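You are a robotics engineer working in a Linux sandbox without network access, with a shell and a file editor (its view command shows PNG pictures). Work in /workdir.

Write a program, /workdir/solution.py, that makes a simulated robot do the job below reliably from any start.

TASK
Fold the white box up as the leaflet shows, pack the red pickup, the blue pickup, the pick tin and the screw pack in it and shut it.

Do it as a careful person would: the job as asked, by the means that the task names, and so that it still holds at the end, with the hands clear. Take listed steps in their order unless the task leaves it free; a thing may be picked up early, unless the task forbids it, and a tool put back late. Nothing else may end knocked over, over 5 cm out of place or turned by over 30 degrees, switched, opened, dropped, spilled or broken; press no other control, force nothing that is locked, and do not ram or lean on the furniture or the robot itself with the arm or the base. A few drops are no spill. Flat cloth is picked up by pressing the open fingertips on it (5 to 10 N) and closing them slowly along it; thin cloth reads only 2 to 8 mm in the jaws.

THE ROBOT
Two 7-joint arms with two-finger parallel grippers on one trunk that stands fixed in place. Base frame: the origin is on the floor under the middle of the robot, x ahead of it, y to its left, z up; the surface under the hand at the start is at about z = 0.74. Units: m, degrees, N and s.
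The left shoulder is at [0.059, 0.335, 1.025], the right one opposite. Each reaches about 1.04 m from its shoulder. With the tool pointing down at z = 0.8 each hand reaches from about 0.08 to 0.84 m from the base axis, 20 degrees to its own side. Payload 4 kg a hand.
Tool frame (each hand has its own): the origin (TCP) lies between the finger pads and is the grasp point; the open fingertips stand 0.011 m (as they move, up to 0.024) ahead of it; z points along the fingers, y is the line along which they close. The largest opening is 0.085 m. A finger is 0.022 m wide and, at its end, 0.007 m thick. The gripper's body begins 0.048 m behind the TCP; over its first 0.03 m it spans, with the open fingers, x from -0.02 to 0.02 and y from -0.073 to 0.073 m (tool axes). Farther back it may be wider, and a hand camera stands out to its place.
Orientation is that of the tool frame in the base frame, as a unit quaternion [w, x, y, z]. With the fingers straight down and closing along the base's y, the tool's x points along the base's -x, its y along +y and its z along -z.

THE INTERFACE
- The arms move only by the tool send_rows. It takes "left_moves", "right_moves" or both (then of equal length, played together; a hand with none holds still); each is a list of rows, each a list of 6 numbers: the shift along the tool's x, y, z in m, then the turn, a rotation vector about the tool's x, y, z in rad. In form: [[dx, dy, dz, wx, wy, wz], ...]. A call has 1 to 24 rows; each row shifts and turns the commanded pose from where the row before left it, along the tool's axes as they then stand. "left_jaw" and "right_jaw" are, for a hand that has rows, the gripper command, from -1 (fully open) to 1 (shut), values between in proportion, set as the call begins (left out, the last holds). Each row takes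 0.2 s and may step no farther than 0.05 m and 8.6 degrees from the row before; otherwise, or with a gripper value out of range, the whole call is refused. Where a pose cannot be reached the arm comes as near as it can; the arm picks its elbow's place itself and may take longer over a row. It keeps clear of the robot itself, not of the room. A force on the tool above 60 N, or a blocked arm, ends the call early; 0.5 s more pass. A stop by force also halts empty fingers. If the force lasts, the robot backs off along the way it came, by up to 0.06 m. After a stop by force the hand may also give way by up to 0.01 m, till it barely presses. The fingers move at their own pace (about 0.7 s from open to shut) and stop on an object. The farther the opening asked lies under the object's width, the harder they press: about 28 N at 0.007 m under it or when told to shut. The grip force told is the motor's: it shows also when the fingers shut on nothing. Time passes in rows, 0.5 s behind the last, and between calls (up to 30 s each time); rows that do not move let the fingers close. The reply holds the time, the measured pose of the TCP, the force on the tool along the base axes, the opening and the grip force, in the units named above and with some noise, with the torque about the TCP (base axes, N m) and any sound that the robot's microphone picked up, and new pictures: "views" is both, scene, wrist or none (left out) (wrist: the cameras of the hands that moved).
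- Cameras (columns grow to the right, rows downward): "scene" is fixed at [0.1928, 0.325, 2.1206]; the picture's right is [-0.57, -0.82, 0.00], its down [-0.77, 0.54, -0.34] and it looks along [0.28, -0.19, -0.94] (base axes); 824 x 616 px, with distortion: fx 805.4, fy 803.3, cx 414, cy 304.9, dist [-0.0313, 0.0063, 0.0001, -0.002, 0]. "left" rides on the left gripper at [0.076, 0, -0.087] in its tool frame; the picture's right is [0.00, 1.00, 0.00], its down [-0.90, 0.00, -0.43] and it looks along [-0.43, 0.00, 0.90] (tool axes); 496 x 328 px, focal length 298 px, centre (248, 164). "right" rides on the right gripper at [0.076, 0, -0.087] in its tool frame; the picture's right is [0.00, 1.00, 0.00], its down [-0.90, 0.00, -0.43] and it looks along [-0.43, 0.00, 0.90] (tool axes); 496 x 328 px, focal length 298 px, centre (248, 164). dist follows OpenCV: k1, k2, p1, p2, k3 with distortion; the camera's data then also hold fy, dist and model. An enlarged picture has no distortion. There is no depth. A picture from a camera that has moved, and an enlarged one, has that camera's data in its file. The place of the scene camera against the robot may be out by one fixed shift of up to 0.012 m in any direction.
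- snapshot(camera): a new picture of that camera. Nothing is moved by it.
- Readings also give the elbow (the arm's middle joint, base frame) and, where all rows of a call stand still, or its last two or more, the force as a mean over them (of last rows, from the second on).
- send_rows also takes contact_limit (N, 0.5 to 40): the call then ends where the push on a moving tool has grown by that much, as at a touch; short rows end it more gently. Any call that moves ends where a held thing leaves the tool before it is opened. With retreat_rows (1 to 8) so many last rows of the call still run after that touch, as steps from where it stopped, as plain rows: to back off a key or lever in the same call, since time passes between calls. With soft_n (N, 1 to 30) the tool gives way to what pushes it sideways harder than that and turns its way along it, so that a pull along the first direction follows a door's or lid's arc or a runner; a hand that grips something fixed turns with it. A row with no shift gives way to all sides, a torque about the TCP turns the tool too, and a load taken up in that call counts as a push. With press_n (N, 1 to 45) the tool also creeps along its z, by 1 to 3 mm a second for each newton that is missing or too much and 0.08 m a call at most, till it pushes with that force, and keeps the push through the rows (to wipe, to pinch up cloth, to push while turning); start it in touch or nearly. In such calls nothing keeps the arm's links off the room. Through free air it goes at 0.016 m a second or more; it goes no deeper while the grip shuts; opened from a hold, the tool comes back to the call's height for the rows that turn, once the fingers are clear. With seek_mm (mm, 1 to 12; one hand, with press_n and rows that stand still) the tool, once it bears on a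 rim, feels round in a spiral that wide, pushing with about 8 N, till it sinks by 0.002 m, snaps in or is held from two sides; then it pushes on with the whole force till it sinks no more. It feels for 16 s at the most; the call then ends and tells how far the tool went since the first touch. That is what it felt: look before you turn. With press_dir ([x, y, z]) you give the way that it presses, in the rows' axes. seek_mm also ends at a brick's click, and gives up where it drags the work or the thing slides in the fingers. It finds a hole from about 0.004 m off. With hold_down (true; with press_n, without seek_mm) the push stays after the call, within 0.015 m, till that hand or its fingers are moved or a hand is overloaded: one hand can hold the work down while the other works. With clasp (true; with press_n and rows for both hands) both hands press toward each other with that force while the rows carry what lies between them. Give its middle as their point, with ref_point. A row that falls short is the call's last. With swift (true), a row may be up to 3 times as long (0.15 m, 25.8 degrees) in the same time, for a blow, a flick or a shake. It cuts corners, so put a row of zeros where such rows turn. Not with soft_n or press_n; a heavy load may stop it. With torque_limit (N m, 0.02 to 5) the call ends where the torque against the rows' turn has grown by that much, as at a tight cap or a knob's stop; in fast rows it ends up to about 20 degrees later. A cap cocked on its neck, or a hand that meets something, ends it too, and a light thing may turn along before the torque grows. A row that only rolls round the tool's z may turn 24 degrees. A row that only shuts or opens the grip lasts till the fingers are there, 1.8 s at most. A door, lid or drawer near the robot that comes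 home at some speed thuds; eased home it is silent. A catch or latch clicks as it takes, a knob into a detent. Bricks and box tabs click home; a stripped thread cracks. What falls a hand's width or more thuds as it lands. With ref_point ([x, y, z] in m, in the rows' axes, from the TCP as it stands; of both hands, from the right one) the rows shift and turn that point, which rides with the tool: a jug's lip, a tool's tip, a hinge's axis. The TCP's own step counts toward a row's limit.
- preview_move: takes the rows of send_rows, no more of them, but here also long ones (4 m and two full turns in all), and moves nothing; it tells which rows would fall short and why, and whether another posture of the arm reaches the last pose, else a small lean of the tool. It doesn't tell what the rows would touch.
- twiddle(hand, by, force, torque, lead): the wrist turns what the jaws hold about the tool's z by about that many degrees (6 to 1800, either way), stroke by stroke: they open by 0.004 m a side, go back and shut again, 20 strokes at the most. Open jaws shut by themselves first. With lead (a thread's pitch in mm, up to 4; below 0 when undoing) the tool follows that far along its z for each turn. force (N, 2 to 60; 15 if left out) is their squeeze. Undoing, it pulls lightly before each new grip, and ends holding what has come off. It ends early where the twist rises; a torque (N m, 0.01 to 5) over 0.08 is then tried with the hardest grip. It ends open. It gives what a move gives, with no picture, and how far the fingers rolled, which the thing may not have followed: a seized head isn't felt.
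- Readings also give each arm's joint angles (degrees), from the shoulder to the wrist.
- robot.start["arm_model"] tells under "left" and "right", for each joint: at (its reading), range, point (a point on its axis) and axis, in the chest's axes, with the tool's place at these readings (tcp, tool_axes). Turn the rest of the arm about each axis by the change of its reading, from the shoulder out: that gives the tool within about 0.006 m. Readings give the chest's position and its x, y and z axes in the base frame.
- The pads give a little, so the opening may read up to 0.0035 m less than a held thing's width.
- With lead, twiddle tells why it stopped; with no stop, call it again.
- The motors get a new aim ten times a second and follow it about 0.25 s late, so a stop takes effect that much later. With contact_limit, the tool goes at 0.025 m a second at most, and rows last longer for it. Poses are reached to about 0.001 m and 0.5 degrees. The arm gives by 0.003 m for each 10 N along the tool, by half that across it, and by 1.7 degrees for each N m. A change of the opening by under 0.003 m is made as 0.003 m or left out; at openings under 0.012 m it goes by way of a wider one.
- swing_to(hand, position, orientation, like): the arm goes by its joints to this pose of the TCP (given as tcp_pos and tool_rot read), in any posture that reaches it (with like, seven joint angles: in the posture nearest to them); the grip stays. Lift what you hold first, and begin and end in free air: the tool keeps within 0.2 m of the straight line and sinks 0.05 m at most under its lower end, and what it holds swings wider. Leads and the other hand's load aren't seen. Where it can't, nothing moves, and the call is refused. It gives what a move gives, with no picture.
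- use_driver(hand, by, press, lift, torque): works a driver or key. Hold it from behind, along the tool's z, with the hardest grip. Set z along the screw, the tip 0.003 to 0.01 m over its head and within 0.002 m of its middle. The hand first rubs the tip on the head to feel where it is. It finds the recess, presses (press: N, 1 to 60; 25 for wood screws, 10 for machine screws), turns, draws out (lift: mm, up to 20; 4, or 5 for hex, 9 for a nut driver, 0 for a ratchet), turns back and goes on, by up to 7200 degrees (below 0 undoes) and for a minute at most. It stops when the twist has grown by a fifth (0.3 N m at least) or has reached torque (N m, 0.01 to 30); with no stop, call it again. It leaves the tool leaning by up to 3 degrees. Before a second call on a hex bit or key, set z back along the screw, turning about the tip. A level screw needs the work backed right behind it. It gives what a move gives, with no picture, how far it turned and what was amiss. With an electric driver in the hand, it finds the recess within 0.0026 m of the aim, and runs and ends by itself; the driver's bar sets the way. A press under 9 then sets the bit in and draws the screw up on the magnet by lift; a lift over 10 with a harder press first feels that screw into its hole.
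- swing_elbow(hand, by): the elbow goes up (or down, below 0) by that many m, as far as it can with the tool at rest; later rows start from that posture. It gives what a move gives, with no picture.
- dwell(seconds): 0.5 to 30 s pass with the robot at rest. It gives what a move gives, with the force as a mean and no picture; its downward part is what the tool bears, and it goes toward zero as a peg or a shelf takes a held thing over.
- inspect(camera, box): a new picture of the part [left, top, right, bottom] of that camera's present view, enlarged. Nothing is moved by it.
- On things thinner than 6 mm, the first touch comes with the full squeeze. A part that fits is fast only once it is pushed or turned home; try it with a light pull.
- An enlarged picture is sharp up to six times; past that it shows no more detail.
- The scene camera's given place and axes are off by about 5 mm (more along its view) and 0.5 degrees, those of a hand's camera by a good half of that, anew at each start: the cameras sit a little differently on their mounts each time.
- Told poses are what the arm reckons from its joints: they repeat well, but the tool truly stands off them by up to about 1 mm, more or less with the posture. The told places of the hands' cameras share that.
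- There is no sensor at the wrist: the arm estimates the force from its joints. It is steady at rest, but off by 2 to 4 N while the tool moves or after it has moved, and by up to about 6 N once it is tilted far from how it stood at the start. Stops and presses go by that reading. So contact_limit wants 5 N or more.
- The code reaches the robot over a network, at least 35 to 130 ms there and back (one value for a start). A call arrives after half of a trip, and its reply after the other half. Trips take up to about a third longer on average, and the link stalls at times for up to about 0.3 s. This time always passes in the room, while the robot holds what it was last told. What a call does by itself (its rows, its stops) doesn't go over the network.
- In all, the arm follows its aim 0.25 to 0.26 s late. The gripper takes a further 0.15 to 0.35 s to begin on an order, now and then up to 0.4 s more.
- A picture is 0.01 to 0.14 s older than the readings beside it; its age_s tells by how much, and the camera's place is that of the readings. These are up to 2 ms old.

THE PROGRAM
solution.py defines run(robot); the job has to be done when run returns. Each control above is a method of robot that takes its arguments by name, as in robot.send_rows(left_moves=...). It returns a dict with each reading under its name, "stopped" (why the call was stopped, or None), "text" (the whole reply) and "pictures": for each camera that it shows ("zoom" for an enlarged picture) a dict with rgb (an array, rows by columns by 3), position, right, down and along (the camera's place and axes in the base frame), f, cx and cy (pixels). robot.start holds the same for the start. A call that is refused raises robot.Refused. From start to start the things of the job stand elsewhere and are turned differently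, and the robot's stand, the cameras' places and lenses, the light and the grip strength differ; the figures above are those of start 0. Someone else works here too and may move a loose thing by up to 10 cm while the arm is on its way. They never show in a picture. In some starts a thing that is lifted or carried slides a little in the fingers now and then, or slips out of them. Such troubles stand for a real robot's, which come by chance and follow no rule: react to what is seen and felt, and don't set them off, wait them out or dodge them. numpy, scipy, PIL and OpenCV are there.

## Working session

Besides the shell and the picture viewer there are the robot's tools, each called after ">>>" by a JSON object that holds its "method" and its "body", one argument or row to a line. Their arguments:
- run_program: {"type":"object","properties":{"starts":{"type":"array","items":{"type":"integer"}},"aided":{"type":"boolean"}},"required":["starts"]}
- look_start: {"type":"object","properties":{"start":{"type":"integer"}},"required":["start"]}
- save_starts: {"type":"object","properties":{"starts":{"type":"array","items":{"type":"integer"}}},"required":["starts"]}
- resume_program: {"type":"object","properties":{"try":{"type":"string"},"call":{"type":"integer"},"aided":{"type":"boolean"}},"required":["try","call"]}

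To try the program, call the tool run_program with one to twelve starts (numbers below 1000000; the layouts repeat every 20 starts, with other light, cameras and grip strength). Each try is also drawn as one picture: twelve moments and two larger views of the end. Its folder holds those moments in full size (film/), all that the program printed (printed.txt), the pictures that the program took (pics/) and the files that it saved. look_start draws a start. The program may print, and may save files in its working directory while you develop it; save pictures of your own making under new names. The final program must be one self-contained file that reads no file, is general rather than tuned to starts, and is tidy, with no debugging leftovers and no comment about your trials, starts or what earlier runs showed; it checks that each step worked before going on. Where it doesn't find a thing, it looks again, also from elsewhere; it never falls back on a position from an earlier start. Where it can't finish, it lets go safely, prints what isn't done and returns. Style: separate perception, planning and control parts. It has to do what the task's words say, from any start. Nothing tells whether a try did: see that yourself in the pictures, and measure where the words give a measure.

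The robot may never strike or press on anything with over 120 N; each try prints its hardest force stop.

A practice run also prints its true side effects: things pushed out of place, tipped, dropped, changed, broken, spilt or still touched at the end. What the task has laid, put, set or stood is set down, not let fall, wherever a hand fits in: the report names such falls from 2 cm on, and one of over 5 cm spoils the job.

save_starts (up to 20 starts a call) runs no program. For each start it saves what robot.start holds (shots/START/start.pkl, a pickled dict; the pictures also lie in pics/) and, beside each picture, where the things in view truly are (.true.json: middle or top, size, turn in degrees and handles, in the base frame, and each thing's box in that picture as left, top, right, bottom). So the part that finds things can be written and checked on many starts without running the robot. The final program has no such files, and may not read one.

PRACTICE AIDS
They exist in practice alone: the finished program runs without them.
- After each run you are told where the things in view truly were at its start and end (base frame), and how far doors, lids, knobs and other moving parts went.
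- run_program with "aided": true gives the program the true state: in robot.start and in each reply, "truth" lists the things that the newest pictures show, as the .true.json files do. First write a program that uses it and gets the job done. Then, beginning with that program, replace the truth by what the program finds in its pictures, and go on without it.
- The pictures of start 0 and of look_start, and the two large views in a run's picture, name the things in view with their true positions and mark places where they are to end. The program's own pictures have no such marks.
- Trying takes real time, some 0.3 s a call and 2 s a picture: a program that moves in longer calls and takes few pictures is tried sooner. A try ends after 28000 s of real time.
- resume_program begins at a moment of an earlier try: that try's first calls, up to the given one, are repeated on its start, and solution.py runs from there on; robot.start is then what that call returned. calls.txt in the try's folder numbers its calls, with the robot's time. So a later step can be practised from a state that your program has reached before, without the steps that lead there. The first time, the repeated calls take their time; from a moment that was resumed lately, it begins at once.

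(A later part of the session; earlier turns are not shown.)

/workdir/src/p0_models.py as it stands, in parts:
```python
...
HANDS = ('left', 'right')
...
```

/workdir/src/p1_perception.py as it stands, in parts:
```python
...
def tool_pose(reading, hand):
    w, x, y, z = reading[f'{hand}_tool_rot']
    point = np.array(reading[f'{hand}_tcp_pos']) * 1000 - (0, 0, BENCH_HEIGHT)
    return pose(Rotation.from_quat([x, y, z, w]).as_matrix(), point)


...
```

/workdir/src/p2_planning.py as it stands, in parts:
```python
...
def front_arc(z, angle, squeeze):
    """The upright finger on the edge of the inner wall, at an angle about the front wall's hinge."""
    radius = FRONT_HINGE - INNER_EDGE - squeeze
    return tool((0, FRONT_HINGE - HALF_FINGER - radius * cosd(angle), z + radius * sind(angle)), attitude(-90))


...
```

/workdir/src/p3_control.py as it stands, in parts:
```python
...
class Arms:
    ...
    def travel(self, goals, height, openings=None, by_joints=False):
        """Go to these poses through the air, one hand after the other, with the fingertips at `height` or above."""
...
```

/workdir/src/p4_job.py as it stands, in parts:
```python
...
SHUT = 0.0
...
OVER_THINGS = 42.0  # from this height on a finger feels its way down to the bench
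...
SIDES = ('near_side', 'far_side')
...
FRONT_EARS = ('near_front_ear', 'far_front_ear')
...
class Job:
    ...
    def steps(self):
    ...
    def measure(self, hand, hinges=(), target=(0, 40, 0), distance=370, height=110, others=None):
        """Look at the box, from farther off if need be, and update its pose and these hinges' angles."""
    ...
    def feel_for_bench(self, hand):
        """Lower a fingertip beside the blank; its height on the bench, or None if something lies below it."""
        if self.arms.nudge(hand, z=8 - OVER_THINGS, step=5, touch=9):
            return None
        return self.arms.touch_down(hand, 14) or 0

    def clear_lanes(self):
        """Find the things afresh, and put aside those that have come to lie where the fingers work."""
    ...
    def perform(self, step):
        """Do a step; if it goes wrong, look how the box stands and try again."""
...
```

```bash
cd /workdir && cat src/aid.py && ls dev runs | tail -80 && cat runs/096_start78/calls.txt | sed -n 120,140p | cut -c1-160
```

```text
# ---------------- development overlay ----------------
import pickle, builtins, sys, traceback, time, copy
np.set_printoptions(suppress=True, linewidth=220, precision=1)
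def log(*a):
    with open('log.txt','a') as f: builtins.print(*a,file=f)
TN={'near_side':'left side','far_side':'right side','near_front_ear':'left front ear','far_front_ear':'right front ear','near_back_ear':'left back ear','far_back_ear':'right back ear',
    'front':'front wall','top':'wall top','inner':'inner wall','back':'back wall','lid':'lid','flap':'lid flap','near_wing':'left lid wing','far_wing':'right lid wing'}
SHORT=dict(zip(TN,'ns fs nfe ffe nbe fbe fr top in bk lid fl nw fw'.split()))
fmt=lambda v:'['+' '.join(f'{x:.1f}' for x in v)+']'
fm0=lambda v:'['+' '.join(f'{x:.0f}' for x in v)+']'
CALLS={}
plain=lambda d:{n:(i.frame,i.size) for n,i in d.items()}
class Spy:
    def __init__(s,robot): s.robot=robot; s.start=robot.start; s.Refused=robot.Refused; s.truth={}; s.fresh={}; s.n=N0; s.note(robot.start)
    def note(s,r):
        if r.get('truth'): s.fresh={t['name']:t for t in r['truth']}; s.truth.update(s.fresh)
    def __getattr__(s,name):
        f=getattr(s.robot,name)
        def call(**k):
            j=s.job
            if j.carton: CALLS[s.n]=(s.step,pickle.dumps((j.carton.__dict__,plain(j.items),j.arms.frame,j.arms.aims)))
            r=f(**k); s.n+=1; s.note(r); return r
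        return call
    def angles(s): return {k:s.fresh['white box '+v]['now'] for k,v in TN.items() if 'white box '+v in s.fresh}
    def frame(s):
        b=s.truth['white box']; A=[(0,0)]; B=[b['centre'][:2]]; ang={k:s.truth['white box '+v]['now'] for k,v in TN.items() if 'white box '+v in s.truth}
        for k,v in TN.items():
            t=s.fresh.get('white box '+v)
            if t and 'white box' in s.fresh and (k in('near_side','far_side','front','back') or (k in('lid','flap') and abs(ang.get('back',90))<2)): A.append(PANELS[k].pivot[:2]); B.append(t['pivot'][:2])
        A=np.array(A,float); B=np.array(B)*1000; a=A-A.mean(0); c=B-B.mean(0)
        yaw=b['yaw'] if len(A)<3 else np.clip(np.degrees(np.arctan2((a[:,0]*c[:,1]-a[:,1]*c[:,0]).sum(),(a*c).sum())),b['yaw']-.5,b['yaw']+.5)
        return level_pose(*(B.mean(0)-rz(yaw)[:2,:2]@A.mean(0)),yaw)
def caller():
    f=sys._getframe()
    while f and f.f_code.co_name!='experiment' and not (isinstance(f.f_locals.get('self'),Job) and f.f_code.co_name not in('view','look','measure','hold_floor','peer')): f=f.f_back
    return f'{f.f_code.co_name}:{f.f_lineno}' if f else ''
_play=Arms._play
def play(s,rows,openings,touch):
    try: return _play(s,rows,openings,touch)
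    finally:
        r=s.reading; out=[]
        for h in rows:
            e=s.tip(h)-apply(s.aim(h),(0,0,TIP)); q=r[h+'_joint angles']
            out.append(f"{h[0]} {fmt(s.tip(h))} e{fm0(e)} F{fm0(s.force(h))} w{s.width(h):.0f}"+(f" g{s.squeeze(h):.0f}" if s.squeeze(h)>3 and s.width(h)>1 else '')+f" s{stretch(h,s.aims[h]):.0f} J{q[2]:.0f},{q[4]:.0f},{q[5]:.0f},{q[6]:.0f}"+(f" E{r['left_elbow'][1]:.2f}" if h=='left' else ''))
        if 'right_elbow' in r:
            seg=[np.linspace(np.array(r[h+'_elbow'])*1000-(0,0,BENCH_HEIGHT),apply(tool_pose(r,h),(0,0,-WRIST)),20) for h in HANDS]
            d=norm(seg[0][:,None]-seg[1],axis=2).min()
            if d<230: out.append(f'ARMS{d:.0f}')
        ang=s.robot.angles() if hasattr(s.robot,'angles') else {}
        old=getattr(s,'ang',{}); ch={k:v for k,v in ang.items() if abs(v-old.get(k,0))>2.5}; s.ang={**old,**ch}
        log(s.robot.n,caller(),' | '.join(out),'STOP '+re.sub(r'stopped in|the force on the tool','',r['stopped'])[:70] if r['stopped'] else '',*[l[:60] for l in r['text'].split('\n') if 'heard' in l],*[f'{SHORT[k]}={v:.0f}' for k,v in ch.items()])
Arms._play=play
_sw=Arms._swing
def sw(s,hand,path):
    t=s.reading['time_s']; _sw(s,hand,path); r=s.reading
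    if VERBOSE: log(s.robot.n,'swing',fm0(r[hand+'_joint angles']),f"E{r['left_elbow'][1]:.2f} {r['time_s']-t:.1f}s")
Arms._swing=sw; VERBOSE=False
_hg=hand_gap; GAPS=[]
def hand_gap(*a): GAPS.append(_hg(*a)); return GAPS[-1]
_hc=Arms._hands_clear
def hc(s,*a):
    GAPS.clear(); r=_hc(s,*a)
    if len(a)<3 and (not r or min(GAPS)<3): log('  GAP',caller(),r,fm0(GAPS))
    return r
Arms._hands_clear=hc
_view=Job.view; RECORD=[]
def view(s,hand):
    v=_view(s,hand); v.tag=f'{s.robot.n:03d}_{caller().split(":")[0]}'; v.hand=hand; v.truth=s.robot.fresh
    v.reading={k:x for k,x in s.arms.reading.items() if k not in('pictures','truth')}
    pic=dict(v.picture); pic['rgb']=cv2.imencode('.png',pic['rgb'])[1]
    ok='white box' in s.robot.fresh
    with open('views.pkl','ab') as f: pickle.dump(dict(tag=v.tag,hand=hand,picture=pic,reading=v.reading,truth=v.truth,frame=s.robot.frame() if ok else None,angles=s.robot.angles(),
        guess=None if s.carton is None else (s.carton.frame,dict(s.carton.angles)),mount=s.cameras[hand].mount,wood=s.cameras[hand].wood),f)
    return v
Job.view=view
def state(s): return ' '.join(f'{SHORT[k]}={v:.0f}' for k,v in s.items() if abs(v)>2.5)
def pstr(F): return fmt([*F[:2,3],yaw_of(F)])
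_fit=fit_carton; SPY=[]
def fit_carton(c,views,hinges=()):
    R=SPY[0]; before=c.frame; known='white box' in R.fresh
    with open('fits.txt','a') as f: builtins.print(views[0].tag,*hinges,file=f)
    r=_fit(c,views,hinges)
    log('  FIT',views[0].tag,'moved',pstr(inv(before)@c.frame),' '.join(f'{SHORT[k]}={c.angles[k]:.0f}' for k in hinges),*(['err',pstr(inv(R.frame())@c.frame),'true',state(R.angles())] if known else []))
    return r
_cal=calibrate_cameras
def calibrate_cameras(c,views):
    _cal(c,views); R=SPY[0]
    if 'white box' in R.truth: log('  CAL err',pstr(inv(R.frame())@c.frame))
for _n in('choose_folding_site','choose_packing_site','choose_parking'):
    def _w(f=globals()[_n],n=_n):
        def g(*a):
            r=f(*a); log('  PLAN',n,*((pstr(r[0]),r[1],'from',pstr(a[1]),'front',a[0].front,'wall',a[0].wall) if isinstance(r,tuple) else (pstr(r),))); return r
        return g
    globals()[_n]=_w()
_mis=misplacement
def misplacement(i,b):
    r=_mis(i,b); log('  PLACED',i.name,f'{r:.1f}',pstr(inv(place_in_box(i.name,b))@i.frame)); return r
def istr(i): return 'NONE' if i is None else f'{fm0(i.middle)} yaw{yaw_of(i.frame):.0f} up{fm0(100*i.frame[:3,2])} {i.size}'
_fi=fit_item
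def fit_item(views,name,near,c):
    i=_fi(views,name,near,c); t=views[-1].truth.get(name)
    log('  LOCATE',views[0].tag,name,istr(i),*(['TRUE',fm0(np.array(t['centre'])*1000-(0,0,740)),t.get('yaw'),t.get('tilt',''),fm0(np.array(t['size'])*1000)] if t else [])); return i
_pick=Job.pick; _cg=choose_grasp; LASTG=[]
def choose_grasp(i,o):
    g=_cg(i,o); LASTG[:]=[f'pitch{g.pitch} roll{g.roll} open{g.opening} yaw{yaw_of(g.item.frame):.0f} room{o.room(grasp_pose(g),g.opening):.1f} gap{o.gap(grasp_pose(g),g.opening):.1f}']; return g
def pick(s,name,k):
    r=_pick(s,name,k); log('  PICK',name,r,*LASTG); return r
Job.pick=pick
def print(*a): builtins.print(*a); log('SAY',*a,[(f.name,f.lineno) for f in traceback.extract_tb(sys.exc_info()[2])][1:-1] if sys.exc_info()[2] else '')
def run(robot):
    if RESUME: robot.start['pictures']={h:{'rgb':np.full((9,9,3),99,np.uint8)} for h in HANDS}
    spy=Spy(robot); SPY[:]=[spy]; job=Job(spy); spy.job=job; t0=time.time()
    if RESUME:
        job.cameras,job.bench,job.carton,job.items,job.arms.frame,job.arms.aims=RESUME
        job.items={n:Item(n,*v) if isinstance(v,tuple) else Item(n,v) for n,v in job.items.items()}
        job.cameras={h:Camera.__new__(Camera) for h in HANDS}
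        for h in HANDS: job.cameras[h].__dict__=RESUME[0][h]
        job.bench=Bench.__new__(Bench); job.bench.__dict__=RESUME[1]; job.carton=Carton(None); job.carton.__dict__=RESUME[2]
    else:
        pickle.dump({k:v for k,v in robot.start.items() if k!='pictures'}|{'pictures':{h:robot.start['pictures'][h] for h in HANDS}},open('start.pkl','wb'))
    for i,st in enumerate(job.steps()):
        name=st.name; step=lambda:job.perform(st)
        if i<FIRST or i>LAST: continue
        spy.step=i
        if EXPERIMENT and i==FIRST: step=lambda:EXPERIMENT(job)
        log('STEP',i,name,'call',spy.n,f't={job.arms.reading["time_s"]:.0f} real={time.time()-t0:.0f}')
        if job.bench: pickle.dump((spy.n,({h:c.__dict__ for h,c in job.cameras.items()},job.bench.__dict__,job.carton.__dict__,plain(job.items),job.arms.frame,job.arms.aims)),open(f'state{i}.pkl','wb'))
        try: step()
        except Exception as e:
            log('FAIL',i,repr(e)[:300],[(f.name,f.lineno) for f in traceback.extract_tb(e.__traceback__)][1:-1]); builtins.print('FAIL',i,repr(e)[:200])
            if not isinstance(e,Trouble): log(traceback.format_exc()[-900:])
            break
    else: builtins.print('DONE')
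    if job.carton: CALLS[spy.n]=(spy.step,pickle.dumps((job.carton.__dict__,plain(job.items),job.arms.frame,job.arms.aims)))
    pickle.dump(CALLS,open('calls.pkl','wb'))
    log('END call',spy.n,f't={job.arms.reading["time_s"]:.0f} real={time.time()-t0:.0f}',state(spy.angles()))
069_start40
069_start41
069_start42
069_start43
070_start32
071_start32
072_start32
073_start41
074_start41
075_start37
076_start38
077_start41
078_start41
079_start41
080_start41
081_start44
081_start45
081_start46
081_start47
081_start48
081_start49
081_start50
081_start51
082_start44
083_start44
084_start44
085_start44
086_start44
087_start44
088_start32
088_start44
088_start46
088_start47
088_start52
088_start53
088_start54
088_start55
089_start47
089_start53
089_start55
089_start56
089_start57
089_start58
089_start59
089_start60
090_start47
091_start47
092_start47
093_start23
093_start46
093_start47
093_start54
093_start58
093_start61
094_start47
095_start62
095_start63
095_start64
095_start65
095_start66
095_start67
095_start68
095_start69
095_start70
095_start71
096_start72
096_start73
096_start74
096_start75
096_start76
096_start77
096_start78
096_start79
096_start80
096_start81
097_start78
098_start78
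099_start78
100_start78
101_start78
120 300.4 s send_rows
121 304.9 s send_rows
122 309.5 s send_rows
123 315.1 s dwell
124 317.9 s send_rows
125 320.0 s send_rows
126 325.3 s send_rows
127 330.9 s dwell
128 333.7 s send_rows
129 337.2 s send_rows
130 338.3 s dwell
131 338.4 s snapshot
132 342.9 s send_rows
133 344.8 s send_rows
134 345.8 s send_rows
135 346.6 s send_rows
136 347.5 s send_rows
137 349.5 s send_rows
138 351.9 s send_rows
139 356.4 s send_rows
140 357.9 s send_rows
```

```bash
cd /workdir && cat > dev/x9.py <<'E'
def experiment(job):
    arms=job.arms
    arms.aims={h:tool_pose(arms.reading,h) for h in HANDS}
    arms.frame=job.carton.frame
    job.measure('right',FRONT_EARS+SIDES,(0,-40,0),330)
    job.perform(job.steps()[4])
E
./mk from=097:4 exp=dev/x9.py last=5; grep -n "def room_to_fold" -A32 src/p2_planning.py; grep -n "def lies_in_lanes" -A14 src/p2_planning.py; grep -n "LANES" src/p2_planning.py
```

```text
resume 097_start78 call 128
94:def room_to_fold(start, site):
95-    """What has to stay free while the blank slides to its site, is folded there, and slides on as a tray."""
96-    return [swept_by_blank(start, site), apply(site @ shift(y=-70), TRAY_RIM)]
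97-
98-
99-def lies_in_lanes(item, site):
100-    return BENCH.at(item_distance(item), apply(site, FINGER_LANES)).min() < 9
101-
102-
103-def choose_folding_site(bench, blank, items):
104-    """Where to fold the tray, square to the robot, and which things lie in the way to it."""
105-    distances = {name: item_distance(item) for name, item in items.items()}
106-    farthest = [side_sweep(-1, 0, [147])[0], roll_pinch(*ROLL_PINCHES[2]), roll_path()[-1]]
107-    options = []
108-    for x in np.arange(bench.front + 150, bench.front + 230, 8):
109-        for y in blank[1, 3] + np.arange(-120, 61, 10):
110-            site = level_pose(x, y, 0)
111-            swept = swept_by_blank(blank, site)
112-            room = BENCH.at(bench.room, swept)
113-            leeway = np.minimum(BENCH.at(bench.room, apply(blank, BLANK_RIM)), 8)
114-            slid, lanes = room[:-len(FINGER_LANES)].reshape(-1, len(BLANK_RIM)), room[-len(FINGER_LANES):]
115-            in_way = [name for name in items if BENCH.at(distances[name], swept).min() < 9]
116-            cost = (0.4 * norm(site[:2, 3] - blank[:2, 3]) + 60 * len(in_way)
117-                    + 30 * np.maximum(leeway - slid, 0).max() + 8 * max(0, 16 - lanes.min())
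118-                    + 20 * sum(strain('right', site @ frame) for frame in farthest)
119-                    + 5 * max(0, y + 430 - bench.wall) + 1.5 * max(0, y - 215) + 0.5 * max(0, 420 - x))
120-            options.append((cost, site, in_way))
121-    return min(options, key=lambda option: option[0])[1:]
122-
123-
124-def choose_packing_site(bench, tray, items):
125-    """Where the finished tray slides to, so that both hands have room and reach for the rest."""
126-    distances = [item_distance(item) for item in items.values()]
99:def lies_in_lanes(item, site):
100-    return BENCH.at(item_distance(item), apply(site, FINGER_LANES)).min() < 9
101-
102-
103-def choose_folding_site(bench, blank, items):
104-    """Where to fold the tray, square to the robot, and which things lie in the way to it."""
105-    distances = {name: item_distance(item) for name, item in items.items()}
106-    farthest = [side_sweep(-1, 0, [147])[0], roll_pinch(*ROLL_PINCHES[2]), roll_path()[-1]]
107-    options = []
108-    for x in np.arange(bench.front + 150, bench.front + 230, 8):
109-        for y in blank[1, 3] + np.arange(-120, 61, 10):
110-            site = level_pose(x, y, 0)
111-            swept = swept_by_blank(blank, site)
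112-            room = BENCH.at(bench.room, swept)
113-            leeway = np.minimum(BENCH.at(bench.room, apply(blank, BLANK_RIM)), 8)
69:FINGER_LANES = rim([patch(130, 174, -25, 25), patch(-174, -130, -25, 25), patch(-16, 16, -210, -170)])
91:    return np.concatenate(rims + [apply(site, FINGER_LANES)])
100:    return BENCH.at(item_distance(item), apply(site, FINGER_LANES)).min() < 9
114:            slid, lanes = room[:-len(FINGER_LANES)].reshape(-1, len(BLANK_RIM)), room[-len(FINGER_LANES):]
```

>>> {"method": "resume_program", "body": {
  "try": "096_start78",
  "call": 131,
  "aided": true
}}

```text
start 78: the program ran to its end; ended at 505 s after 75 calls; force stops 0; side effects: order box left side is still touched; picture: runs/102_start78/film.png
truly, at the start (base frame, m): white box middle [0.379, 0.129, 0.741], turned 3.0 degrees; red pickup middle [0.281, -0.121, 0.75], turned 131.0 degrees; white box inside top [0.379, 0.131, 0.743], turned 3.0 degrees; blue pickup middle [0.324, -0.251, 0.75], turned -91.0 degrees; pick tin middle [0.583, -0.21, 0.749], turned 43.0 degrees; screw pack middle [0.471, -0.182, 0.749], turned 174.0 degrees; box leaflet middle [0.622, 0.109, 0.873], turned -90.0 degrees; jack socket middle [0.545, -0.39, 0.755], turned -96.0 degrees; cream dome knob middle [0.5, -0.325, 0.749], turned 90.0 degrees; control pot middle [0.479, -0.39, 0.756], turned -85.0 degrees; white box right side middle [0.49, 0.134, 0.741], turned to 0.0 degrees (shut 90.0, open 0.0); cream dome knob middle [0.43, -0.325, 0.749], turned 90.0 degrees; control pot middle [0.409, -0.388, 0.756], turned -102.0 degrees; white box right front ear middle [0.494, 0.031, 0.741], turned to -0.0 degrees (shut 90.0, open 0.0); control plate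 leaflet middle [0.694, -0.55, 0.873], turned -90.0 degrees; white box right back ear middle [0.485, 0.234, 0.741], turned to 0.0 degrees (shut 90.0, open 0.0)
truly, at the end (base frame, m): white box middle [0.396, 0.036, 0.742], turned 0.0 degrees; red pickup middle [0.354, -0.092, 0.75], turned 134.0 degrees; white box inside top [0.396, 0.038, 0.743], turned 0.0 degrees; blue pickup middle [0.324, -0.251, 0.75], turned -91.0 degrees; pick tin middle [0.583, -0.21, 0.749], turned 43.0 degrees; screw pack middle [0.471, -0.182, 0.749], turned 174.0 degrees; white box left side middle [0.309, 0.036, 0.766], turned to 90.0 degrees (shut 90.0, open 0.0); white box left back ear middle [0.336, 0.112, 0.766], turned to 84.7 degrees (shut 90.0, open 0.0); white box inner wall middle [0.396, -0.034, 0.767], turned to 98.9 degrees (shut 90.0, open 0.0); white box wall top middle [0.396, -0.038, 0.79], turned to 80.1 degrees (shut 90.0, open 0.0); white box front wall middle [0.396, -0.041, 0.766], turned to 89.5 degrees (shut 90.0, open 0.0); white box back wall middle [0.396, 0.137, 0.742], turned to -0.1 degrees (shut 90.0, open 0.0); white box right back ear middle [0.456, 0.112, 0.766], turned to 83.6 degrees (shut 90.0, open 0.0); white box right side middle [0.483, 0.036, 0.766], turned to 88.8 degrees (shut 90.0, open 0.0); white box left lid wing middle [0.296, 0.236, 0.742], turned to 0.0 degrees (shut 90.0, open 0.0); white box lid middle [0.397, 0.232, 0.742], turned to 0.1 degrees (shut 90.0, open 0.0)
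truly, parts that move: white box right side turns from 90 (shut) to 0 (open) degrees: 0 at the start, 0 to 137.2 on the way, 88.8 at the end; white box right front ear turns from 90 (shut) to 0 (open) degrees: -0 at the start, -5.6 to 136.5 on the way, 89.6 at the end; white box right back ear turns from 90 (shut) to 0 (open) degrees: 0 at the start, -5.6 to 143.5 on the way, 83.6 at the end; white box back wall turns from 90 (shut) to 0 (open) degrees: -0 at the start, -0.1 to 0.5 on the way, -0.1 at the end; white box lid turns from 90 (shut) to 0 (open) degrees: 0 at the start, -0.1 to 0.1 on the way, 0.1 at the end; white box right lid wing turns from 90 (shut) to 0 (open) degrees: 0 at the start, 0 to 0 on the way, 0 at the end; white box inner wall turns from 90 (shut) to 0 (open) degrees: 0 at the start, 0 to 110.2 on the way, 98.9 at the end; white box left back ear turns from 90 (shut) to 0 (open) degrees: 0 at the start, -6.9 to 145.3 on the way, 84.7 at the end
DONE
```

```bash
cd /workdir && ./ps last . 170 | head -60
```

```text
STEP 4 raise the front wall and lock the inner wall call 128 t=338 real=0
129 r [0 -60 197] e[0 1 0] F[2 -2 0] w85 ns=76 fs=75 nfe=77 ffe=78
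 FIT 131_experiment moved [1 0 0] nfe=79 ffe=81 ns=75 fs=74 err [-0 -2 -0] true ns=76 fs=75 nfe=77 ffe=78
132 raise_front:1873 r [-0 -192 42] e[-1 0 0] F[0 -3 2] w0 
133 feel_for_bench:1773 r [-0 -192 8] e[-1 0 0] F[0 -1 0] w0 
134 feel_for_bench:1775 r [-0 -192 -0] e[-1 1 0] F[-1 -2 2] w0 STOP row 6 (right hand): changed by as much as was asked; the commanded p
135 raise_front:1877 l [4 50 9] e[4 1 5] F[6 3 21] w0 
136 raise_front:1877 l [3 50 9] e[4 1 8] F[6 4 27] w0 
137 raise_front:1877 l [3 50 8] e[4 1 9] F[6 4 30] w0 
138 crease_wall_top:1893 r [-0 -186 -0] e[-0 -9 1] F[-1 -17 7] w0 
139 crease_wall_top:1897 r [-0 -179 29] e[-1 -7 -1] F[-3 -13 2] w0 fr=4 top=13 in=13
140 crease_wall_top:1899 r [-0 -152 43] e[-0 -1 -1] F[-0 -4 1] w0 fr=7 top=52
141 crease_wall_top:1900 r [-0 -177 62] e[-0 1 0] F[2 0 -0] w0 fr=0 top=25 in=2
142 raise_front:1879 r [2 -197 16] e[3 2 7] F[2 2 4] w0 
143 raise_front:1880 r [-0 -168 11] e[-1 -1 3] F[1 -7 10] w0 fr=3 top=28
145 raise_front:1882 r [0 -62 77] e[0 1 1] F[0 -5 3] w0 nfe=89 ffe=89 fr=82 top=45 in=9
147 raise_front:1885 r [0 -183 74] e[0 2 -1] F[2 -1 0] w0 ffe=78 fr=45 top=26 in=3
148 raise_front:1887 r [0 -79 206] e[1 2 -1] F[-1 -1 1] w85 nfe=77
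 FIT 150_raise_front moved [-2 -0 0] fr=46 top=22 err [-0 -1 -0] true ns=75 fs=75 nfe=77 ffe=78 fr=45 in=3
151 lock_inner_wall:1907 l [3 49 9] e[4 -0 5] F[7 1 21] w0 
152 lock_inner_wall:1907 l [3 49 8] e[4 -0 8] F[7 2 29] w0 
153 lock_inner_wall:1907 l [3 49 8] e[4 -0 8] F[7 2 29] w0 
154 lock_inner_wall:1908 r [-39 -181 54] e[0 1 -1] F[1 0 0] w46 
155 lock_inner_wall:1909 r [-39 -102 76] e[0 2 -1] F[1 -2 1] w46 nfe=84 ffe=84 fr=74 top=33
157 lock_inner_wall:1910 r [-39 -65 27] e[0 3 1] F[2 -1 5] w46 ns=89 fs=89 nfe=93 ffe=93 fr=90 top=88 in=39
158 pinch_front:1924 r [-39 -61 23] e[1 2 1] F[-1 -2 4] w36 top=96
159 pinch_front:1924 r [-39 -67 22] e[0 2 2] F[-1 -1 6] w28 g4 in=52
160 pinch_front:1924 r [-40 -69 21] e[-0 5 2] F[1 -0 7] w26 g18 nfe=90 in=60
161 pinch_front:1924 r [-39 -70 22] e[0 5 2] F[0 3 6] w22 g18 ffe=90 top=88 in=72
162 pinch_front:1924 r [-40 -71 23] e[-0 4 2] F[1 4 5] w18 g13 top=77 in=90
163 pinch_front:1924 r [-40 -74 23] e[-0 1 1] F[-1 -1 5] w10 g28 top=70 in=110
164 pinch_front:1924 r [-40 -73 23] e[-0 0 2] F[-1 -2 9] w10 g27 
165 press_tabs_home:1930 r [-39 -73 17] e[1 0 14] F[-3 -8 32] w10 g28 heard: click, click top=80 in=100
166 press_tabs_home:1940 r [-39 -73 18] e[1 0 -3] F[1 -2 -2] w10 g27 
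167 lock_inner_wall:1914 r [-39 -72 21] e[0 1 -1] F[0 0 1] w40 
168 lock_inner_wall:1915 r [-39 -75 74] e[0 1 -0] F[0 -2 -1] w40 
169 lock_inner_wall:1916 l [-1 49 44] e[-1 -0 -1] F[-0 -1 1] w0 
170 fold_front:1866 r [-85 -76 105] e[1 2 -1] F[-0 -2 0] w40 
171 fold_front:1866 l [-0 50 110] e[1 1 1] F[-2 -2 2] w0 
174 fold_front:1866 l [-20 40 236] e[0 0 -0] F[1 -1 1] w85 
 FIT 176_fold_front moved [-2 1 0] err [0 1 -0] true ns=89 fs=89 nfe=90 ffe=90 fr=90 top=80 in=99
STEP 5 fold the back ears in call 176 t=441 real=142
177 grip_tray:1947 r [-86 -56 82] e[0 2 -1] F[1 -0 1] w30 
178 grip_tray:1948 r [-86 -4 22] e[0 2 -1] F[0 -1 -2] w30 
179 grip_tray:1949 r [-86 -4 22] e[0 2 -1] F[0 -1 -1] w3 g36 
 PLAN choose_packing_site [395 38 0]
180 fold_back_ears:1957 r [-49 -93 22] e[0 1 -0] F[-2 1 -1] w3 g37 
182 fold_back_ears:1959 l [-20 40 237] e[0 0 0] F[1 -1 2] w85 
 FIT 184_fold_back_ears moved [1 -0 -0] err [0 1 -0] true ns=90 fs=89 nfe=90 ffe=90 fr=90 top=80 in=99
187 fold_ear:1854 l [111 111 28] e[0 1 -0] F[2 -1 -1] w0 
188 fold_ear:1856 l [53 46 28] e[-0 0 -0] F[-1 -0 0] w0 fbe=144
190 fold_ear:1859 l [56 104 69] e[-0 0 1] F[0 -0 3] w0 fbe=84
191 fold_ear:1854 l [56 104 74] e[-0 -0 -0] F[1 -1 3] w0 
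194 fold_ear:1854 l [-111 110 28] e[0 -0 -0] F[2 -2 2] w0 
195 fold_ear:1856 l [-54 45 28] e[-0 -0 -0] F[2 -1 2] w0 nbe=145
197 fold_ear:1859 l [-56 103 68] e[-0 -1 0] F[1 -1 -0] w0 nbe=85
198 action:1846 l [-57 104 110] e[-0 0 1] F[1 -0 1] w0 
201 action:1846 l [-20 69 197] e[0 -0 0] F[1 0 2] w85 
 FIT 203_action moved [-0 -0 -0] fbe=82 nbe=82 ns=89 fs=88 err [0 0 -0] true ns=90 fs=89 nfe=90 ffe=90 nbe=85 fbe=84 fr=90 top=80 in=99
END call 203 t=504 real=236 ns=90 fs=89 nfe=90 ffe=90 nbe=85 fbe=84 fr=90 top=80 in=99
```

View /workdir/runs/102_start78/film.png

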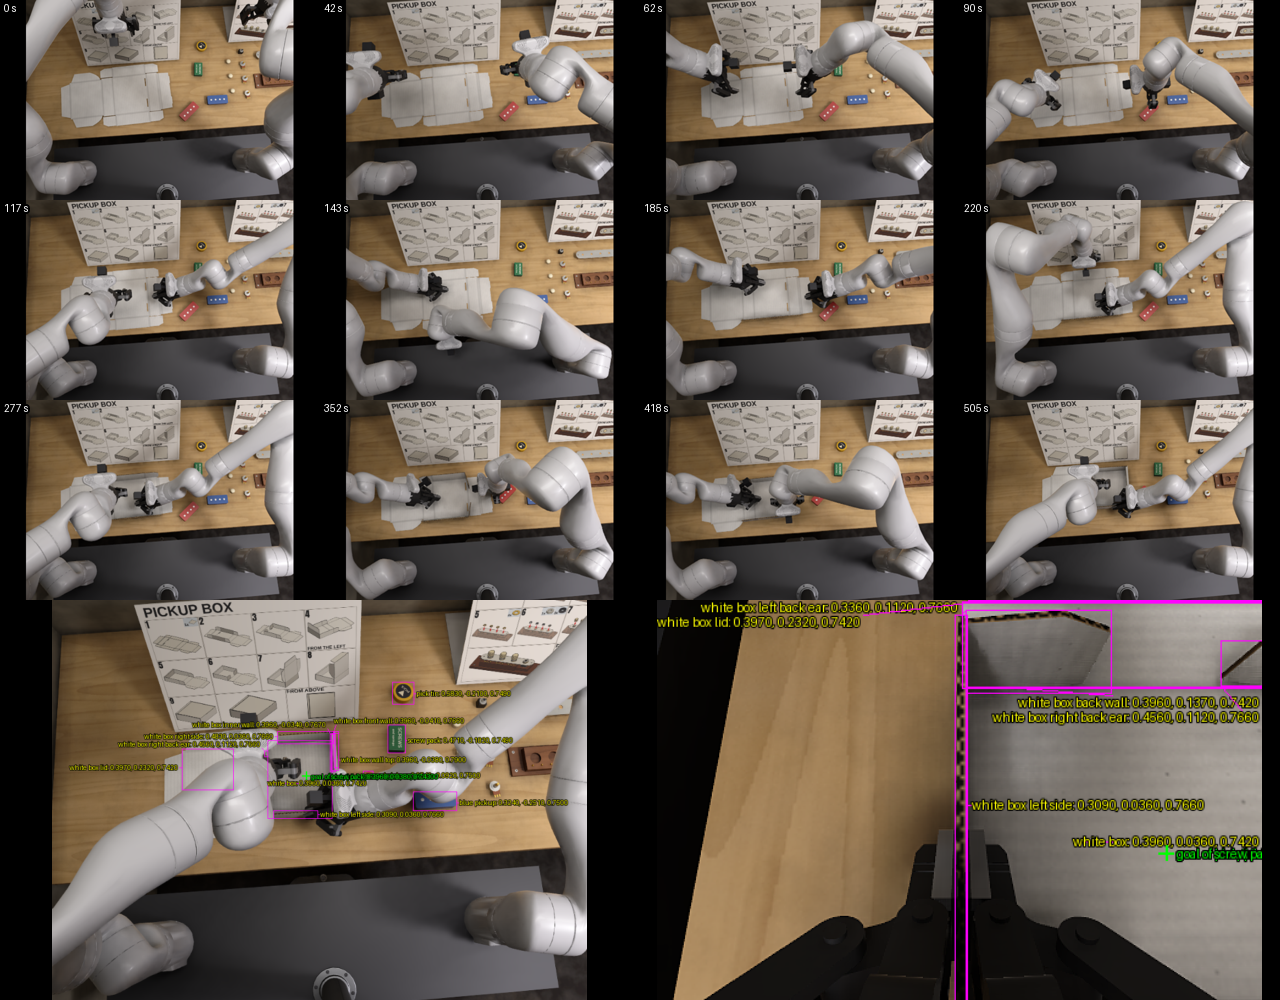

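```bash
cd /workdir && cat > dev/x9.py <<'E'
def experiment(job):
    arms=job.arms
    arms.aims={h:tool_pose(arms.reading,h) for h in HANDS}
    arms.frame=job.carton.frame
    job.measure('right',FRONT_EARS+SIDES,(0,-40,0),330)
    arms.travel({'right': front_arc(OVER_THINGS, 0, -5.5)}, 90, {'right': SHUT})
    job.feel_for_bench('right')
    job.clear_lanes()
    job.perform(job.steps()[4])
E
./mk from=097:4 exp=dev/x9.py last=4
```

```text
resume 097_start78 call 128
```

>>> {"method": "resume_program", "body": {
  "try": "096_start78",
  "call": 131,
  "aided": true
}}

```text
start 78: the program ran to its end; ended at 574 s after 121 calls; force stops 0; side effects: none; picture: runs/103_start78/film.png
truly, at the start (base frame, m): white box middle [0.379, 0.129, 0.741], turned 3.0 degrees; red pickup middle [0.281, -0.121, 0.75], turned 131.0 degrees; white box inside top [0.379, 0.131, 0.743], turned 3.0 degrees; blue pickup middle [0.324, -0.251, 0.75], turned -91.0 degrees; pick tin middle [0.583, -0.21, 0.749], turned 43.0 degrees; screw pack middle [0.471, -0.182, 0.749], turned 174.0 degrees; box leaflet middle [0.622, 0.109, 0.873], turned -90.0 degrees; jack socket middle [0.545, -0.39, 0.755], turned -96.0 degrees; cream dome knob middle [0.5, -0.325, 0.749], turned 90.0 degrees; control pot middle [0.479, -0.39, 0.756], turned -85.0 degrees; white box right side middle [0.49, 0.134, 0.741], turned to 0.0 degrees (shut 90.0, open 0.0); cream dome knob middle [0.43, -0.325, 0.749], turned 90.0 degrees; control pot middle [0.409, -0.388, 0.756], turned -102.0 degrees; white box right front ear middle [0.494, 0.031, 0.741], turned to -0.0 degrees (shut 90.0, open 0.0); control plate leaflet middle [0.694, -0.55, 0.873], turned -90.0 degrees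; white box right back ear middle [0.485, 0.234, 0.741], turned to 0.0 degrees (shut 90.0, open 0.0)
truly, at the end (base frame, m): white box middle [0.361, 0.128, 0.742], turned 1.0 degrees; red pickup middle [0.384, -0.176, 0.75], turned 101.0 degrees; white box inside top [0.361, 0.13, 0.743], turned 1.0 degrees; blue pickup middle [0.324, -0.251, 0.75], turned -91.0 degrees; pick tin middle [0.583, -0.21, 0.749], turned 43.0 degrees; screw pack middle [0.471, -0.182, 0.749], turned 174.0 degrees; white box left front ear middle [0.305, 0.053, 0.766], turned to 89.6 degrees (shut 90.0, open 0.0); white box wall top middle [0.362, 0.055, 0.79], turned to 80.5 degrees (shut 90.0, open 0.0); white box front wall middle [0.363, 0.052, 0.766], turned to 89.5 degrees (shut 90.0, open 0.0); white box inner wall middle [0.362, 0.059, 0.767], turned to 98.6 degrees (shut 90.0, open 0.0); white box left side middle [0.274, 0.126, 0.766], turned to 88.8 degrees (shut 90.0, open 0.0); white box left back ear middle [0.271, 0.226, 0.765], turned to -0.7 degrees (shut 90.0, open 0.0); white box right side middle [0.448, 0.13, 0.766], turned to 88.8 degrees (shut 90.0, open 0.0); white box back wall middle [0.358, 0.229, 0.742], turned to 0.0 degrees (shut 90.0, open 0.0); white box right back ear middle [0.446, 0.231, 0.765], turned to -0.9 degrees (shut 90.0, open 0.0); white box lid middle [0.356, 0.325, 0.742], turned to -0.0 degrees (shut 90.0, open 0.0)
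truly, parts that move: white box right side turns from 90 (shut) to 0 (open) degrees: 0 at the start, 0 to 90.1 on the way, 88.8 at the end; white box right front ear turns from 90 (shut) to 0 (open) degrees: -0 at the start, -0 to 93.9 on the way, 89.6 at the end; white box right back ear turns from 90 (shut) to 0 (open) degrees: 0 at the start, -0.9 to 0 on the way, -0.9 at the end; white box back wall turns from 90 (shut) to 0 (open) degrees: 0 at the start, 0 to 0 on the way, 0 at the end; white box left back ear turns from 90 (shut) to 0 (open) degrees: -0.7 at the start, -0.7 to -0.7 on the way, -0.7 at the end; white box left side turns from 90 (shut) to 0 (open) degrees: 76.1 at the start, 74.2 to 90.1 on the way, 88.8 at the end; white box lid turns from 90 (shut) to 0 (open) degrees: -0 at the start, -0 to -0 on the way, -0 at the end; white box left front ear turns from 90 (shut) to 0 (open) degrees: 77.3 at the start, 77.2 to 93.9 on the way, 89.6 at the end
DONE
```

```bash
cd /workdir && ./ps last . 170 | head -70
```

```text
STEP 4 raise the front wall and lock the inner wall call 128 t=338 real=0
129 r [-0 -60 197] e[-0 0 0] F[1 -1 -1] w85 ns=76 fs=75 nfe=77 ffe=78
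 FIT 131_experiment moved [1 0 0] nfe=80 ffe=81 ns=75 fs=74 err [-0 -2 -0] true ns=76 fs=75 nfe=77 ffe=78
132 r [-0 -193 42] e[-1 -0 0] F[-2 -2 1] w0 
133 feel_for_bench:1773 r [-1 -192 8] e[-1 0 0] F[-1 -2 1] w0 
134 feel_for_bench:1775 r [-1 -192 -0] e[-1 0 0] F[-1 -1 0] w0 STOP row 7 (right hand): changed by as much as was asked; the commanded p
135 let_go:2206 l [359 211 47] e[-0 -0 -1] F[-0 -1 2] w0 
136 let_go:2207 l [359 212 199] e[-0 0 -1] F[0 -3 2] w0 
137 let_go:2206 r [364 -65 49] e[-0 0 -0] F[-1 -2 -2] w0 
138 let_go:2207 r [364 -66 200] e[-1 -0 0] F[-1 -1 -1] w0 
141 clear_lanes:1781 l [335 346 260] e[0 -0 0] F[0 -1 2] w0 
142 sight:2021 r [278 -121 78] e[-1 0 -1] F[1 -0 3] w85 
145 locate:1729 r [279 -121 170] e[-0 0 0] F[-1 0 0] w85 
148 locate:1729 r [242 -121 148] e[-0 0 -0] F[0 -1 2] w85 
151 locate:1729 r [242 -122 170] e[-1 -1 0] F[0 -2 1] w85 
156 locate:1729 r [359 -195 131] e[-1 0 0] F[0 1 2] w85 
159 locate:1729 r [359 -195 169] e[-0 -0 -0] F[2 0 -2] w85 
164 locate:1729 r [399 -118 148] e[0 -0 0] F[-1 -0 1] w85 
167 locate:1729 r [398 -119 170] e[-0 -0 0] F[-1 -2 -0] w85 
170 locate:1729 r [358 -80 148] e[-1 -0 -1] F[-0 -2 3] w85 
173 locate:1732 r [358 -81 170] e[0 -0 0] F[0 -1 -1] w85 
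175 locate:1732 r [430 -199 199] e[0 0 -0] F[-2 0 -1] w85 
 LOCATE 150_locate red pickup [361 -118 10] yaw131 up[0 0 100] (89, 38, 21) TRUE [361 -117 10] 131 0 [89 38 21]
176 sight:2021 r [360 -118 80] e[-0 -0 0] F[-1 0 0] w85 
179 pick:2047 r [360 -117 34] e[-0 -0 -0] F[1 -2 2] w60 
180 pick:2048 r [360 -117 4] e[0 -0 -0] F[-1 -2 2] w60 
181 pick:2050 r [360 -117 4] e[0 -0 0] F[-1 -2 3] w38 g20 
182 pick:2051 r [360 -117 36] e[-0 0 0] F[2 -1 -3] w38 g21 
 PICK red pickup True pitch0 roll0 open60 yaw-49 room9 gap9.8
 PLAN choose_parking [384 -176 -79]
183 carry:2079 r [383 -176 72] e[-1 -0 -0] F[0 1 -2] w38 g20 
184 carry:2081 r [384 -175 29] e[-0 0 0] F[0 -1 -1] w38 g20 
185 carry:2082 r [383 -175 4] e[-0 0 0] F[0 -2 -1] w38 g21 
186 carry:2087 r [384 -175 4] e[0 0 0] F[0 -2 -0] w44 
187 carry:2088 r [384 -176 94] e[0 0 0] F[1 -0 -2] w44 
188 sight:2021 r [320 -249 79] e[-1 0 0] F[1 -2 -0] w85 
191 sight:2021 r [582 -212 77] e[-0 0 -1] F[1 -1 -0] w85 
194 sight:2021 r [471 -183 80] e[0 0 0] F[-1 -2 0] w85 
198 take_stock:1657 l [-21 80 296] e[-0 -0 -0] F[2 -1 2] w85 
199 take_stock:1657 r [-30 -229 180] e[-0 1 0] F[-0 -0 -0] w85 
 FIT 201_take_stock moved [1 2 0] ns=75 fs=75 err [1 -0 -0] true ns=76 fs=75 nfe=77 ffe=78
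202 raise_front:1873 r [-0 -193 41] e[-0 -0 -0] F[1 -0 1] w0 
203 feel_for_bench:1773 r [-0 -193 8] e[-1 -0 0] F[1 -1 1] w0 
204 feel_for_bench:1775 r [-0 -192 -0] e[-0 0 0] F[-0 -2 2] w0 STOP row 6 (right hand): changed by as much as was asked; the commanded p
207 raise_front:1877 l [-0 49 17] e[-0 -0 -1] F[-0 -1 1] w0 
208 raise_front:1877 l [-0 49 9] e[-0 -0 5] F[0 1 15] w0 
209 raise_front:1877 l [-0 49 8] e[-0 -0 12] F[0 3 34] w0 
210 raise_front:1877 l [-0 49 8] e[-0 -0 10] F[0 3 29] w0 
211 crease_wall_top:1893 r [0 -188 -0] e[0 -11 1] F[1 -18 6] w0 
212 crease_wall_top:1897 r [-0 -181 29] e[-1 -7 -1] F[0 -14 2] w0 fr=6 top=12 in=12
213 crease_wall_top:1899 r [-0 -154 44] e[-0 -1 0] F[1 -6 2] w0 top=53
214 crease_wall_top:1900 r [0 -177 61] e[0 -0 -0] F[1 0 0] w0 fr=0 top=26 in=0
215 raise_front:1879 r [0 -199 9] e[0 -0 0] F[-0 -0 2] w0 
216 raise_front:1880 r [0 -167 8] e[0 0 0] F[-1 -3 -1] w0 fr=3 top=28
218 raise_front:1882 r [-0 -63 77] e[-0 -1 1] F[-1 -4 1] w0 nfe=89 ffe=89 fr=81 top=47 in=8
220 raise_front:1885 r [0 -184 75] e[0 0 0] F[0 0 -2] w0 nfe=77 ffe=78 fr=45 top=27 in=2
221 raise_front:1887 r [-0 -80 207] e[-1 0 0] F[-1 -1 -1] w85 
 FIT 223_raise_front moved [-1 -1 -0] fr=46 top=20 err [-0 -1 -0] true ns=75 fs=75 nfe=77 ffe=78 fr=45
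224 lock_inner_wall:1907 l [1 50 9] e[1 1 5] F[2 2 15] w0 
225 lock_inner_wall:1907 l [1 50 9] e[1 1 12] F[2 4 31] w0 
226 lock_inner_wall:1907 l [1 50 9] e[1 1 11] F[2 4 32] w0 
227 lock_inner_wall:1908 r [-41 -182 54] e[-1 1 -0] F[0 1 2] w46 
228 lock_inner_wall:1909 r [-40 -103 77] e[-0 1 1] F[-0 -2 -1] w46 nfe=84 ffe=84 fr=73 top=34
230 lock_inner_wall:1910 r [-39 -66 28] e[0 3 2] F[1 -0 5] w46 ns=89 fs=89 nfe=93 ffe=93 fr=90 top=88 in=37
231 pinch_front:1924 r [-40 -62 24] e[-0 1 2] F[0 -4 6] w37 nfe=90 ffe=90 top=97
232 pinch_front:1924 r [-40 -68 23] e[0 1 3] F[1 -1 6] w28 g4 in=53
233 pinch_front:1924 r [-40 -70 23] e[-0 3 4] F[1 3 7] w25 g12 in=63
234 pinch_front:1924 r [-40 -70 23] e[-0 5 3] F[1 3 3] w22 g14 top=87 in=73
235 pinch_front:1924 r [-40 -70 23] e[-0 5 2] F[0 2 2] w18 g16 top=78 in=87
236 pinch_front:1924 r [-40 -73 24] e[0 2 2] F[0 -2 5] w10 g35 top=71 in=109
```

```bash
cd /workdir && ./mk final && awk 'length>120' src/p*.py; python3 tools/audit.py; wc -l solution.py
```

```text
2234 solution.py
```

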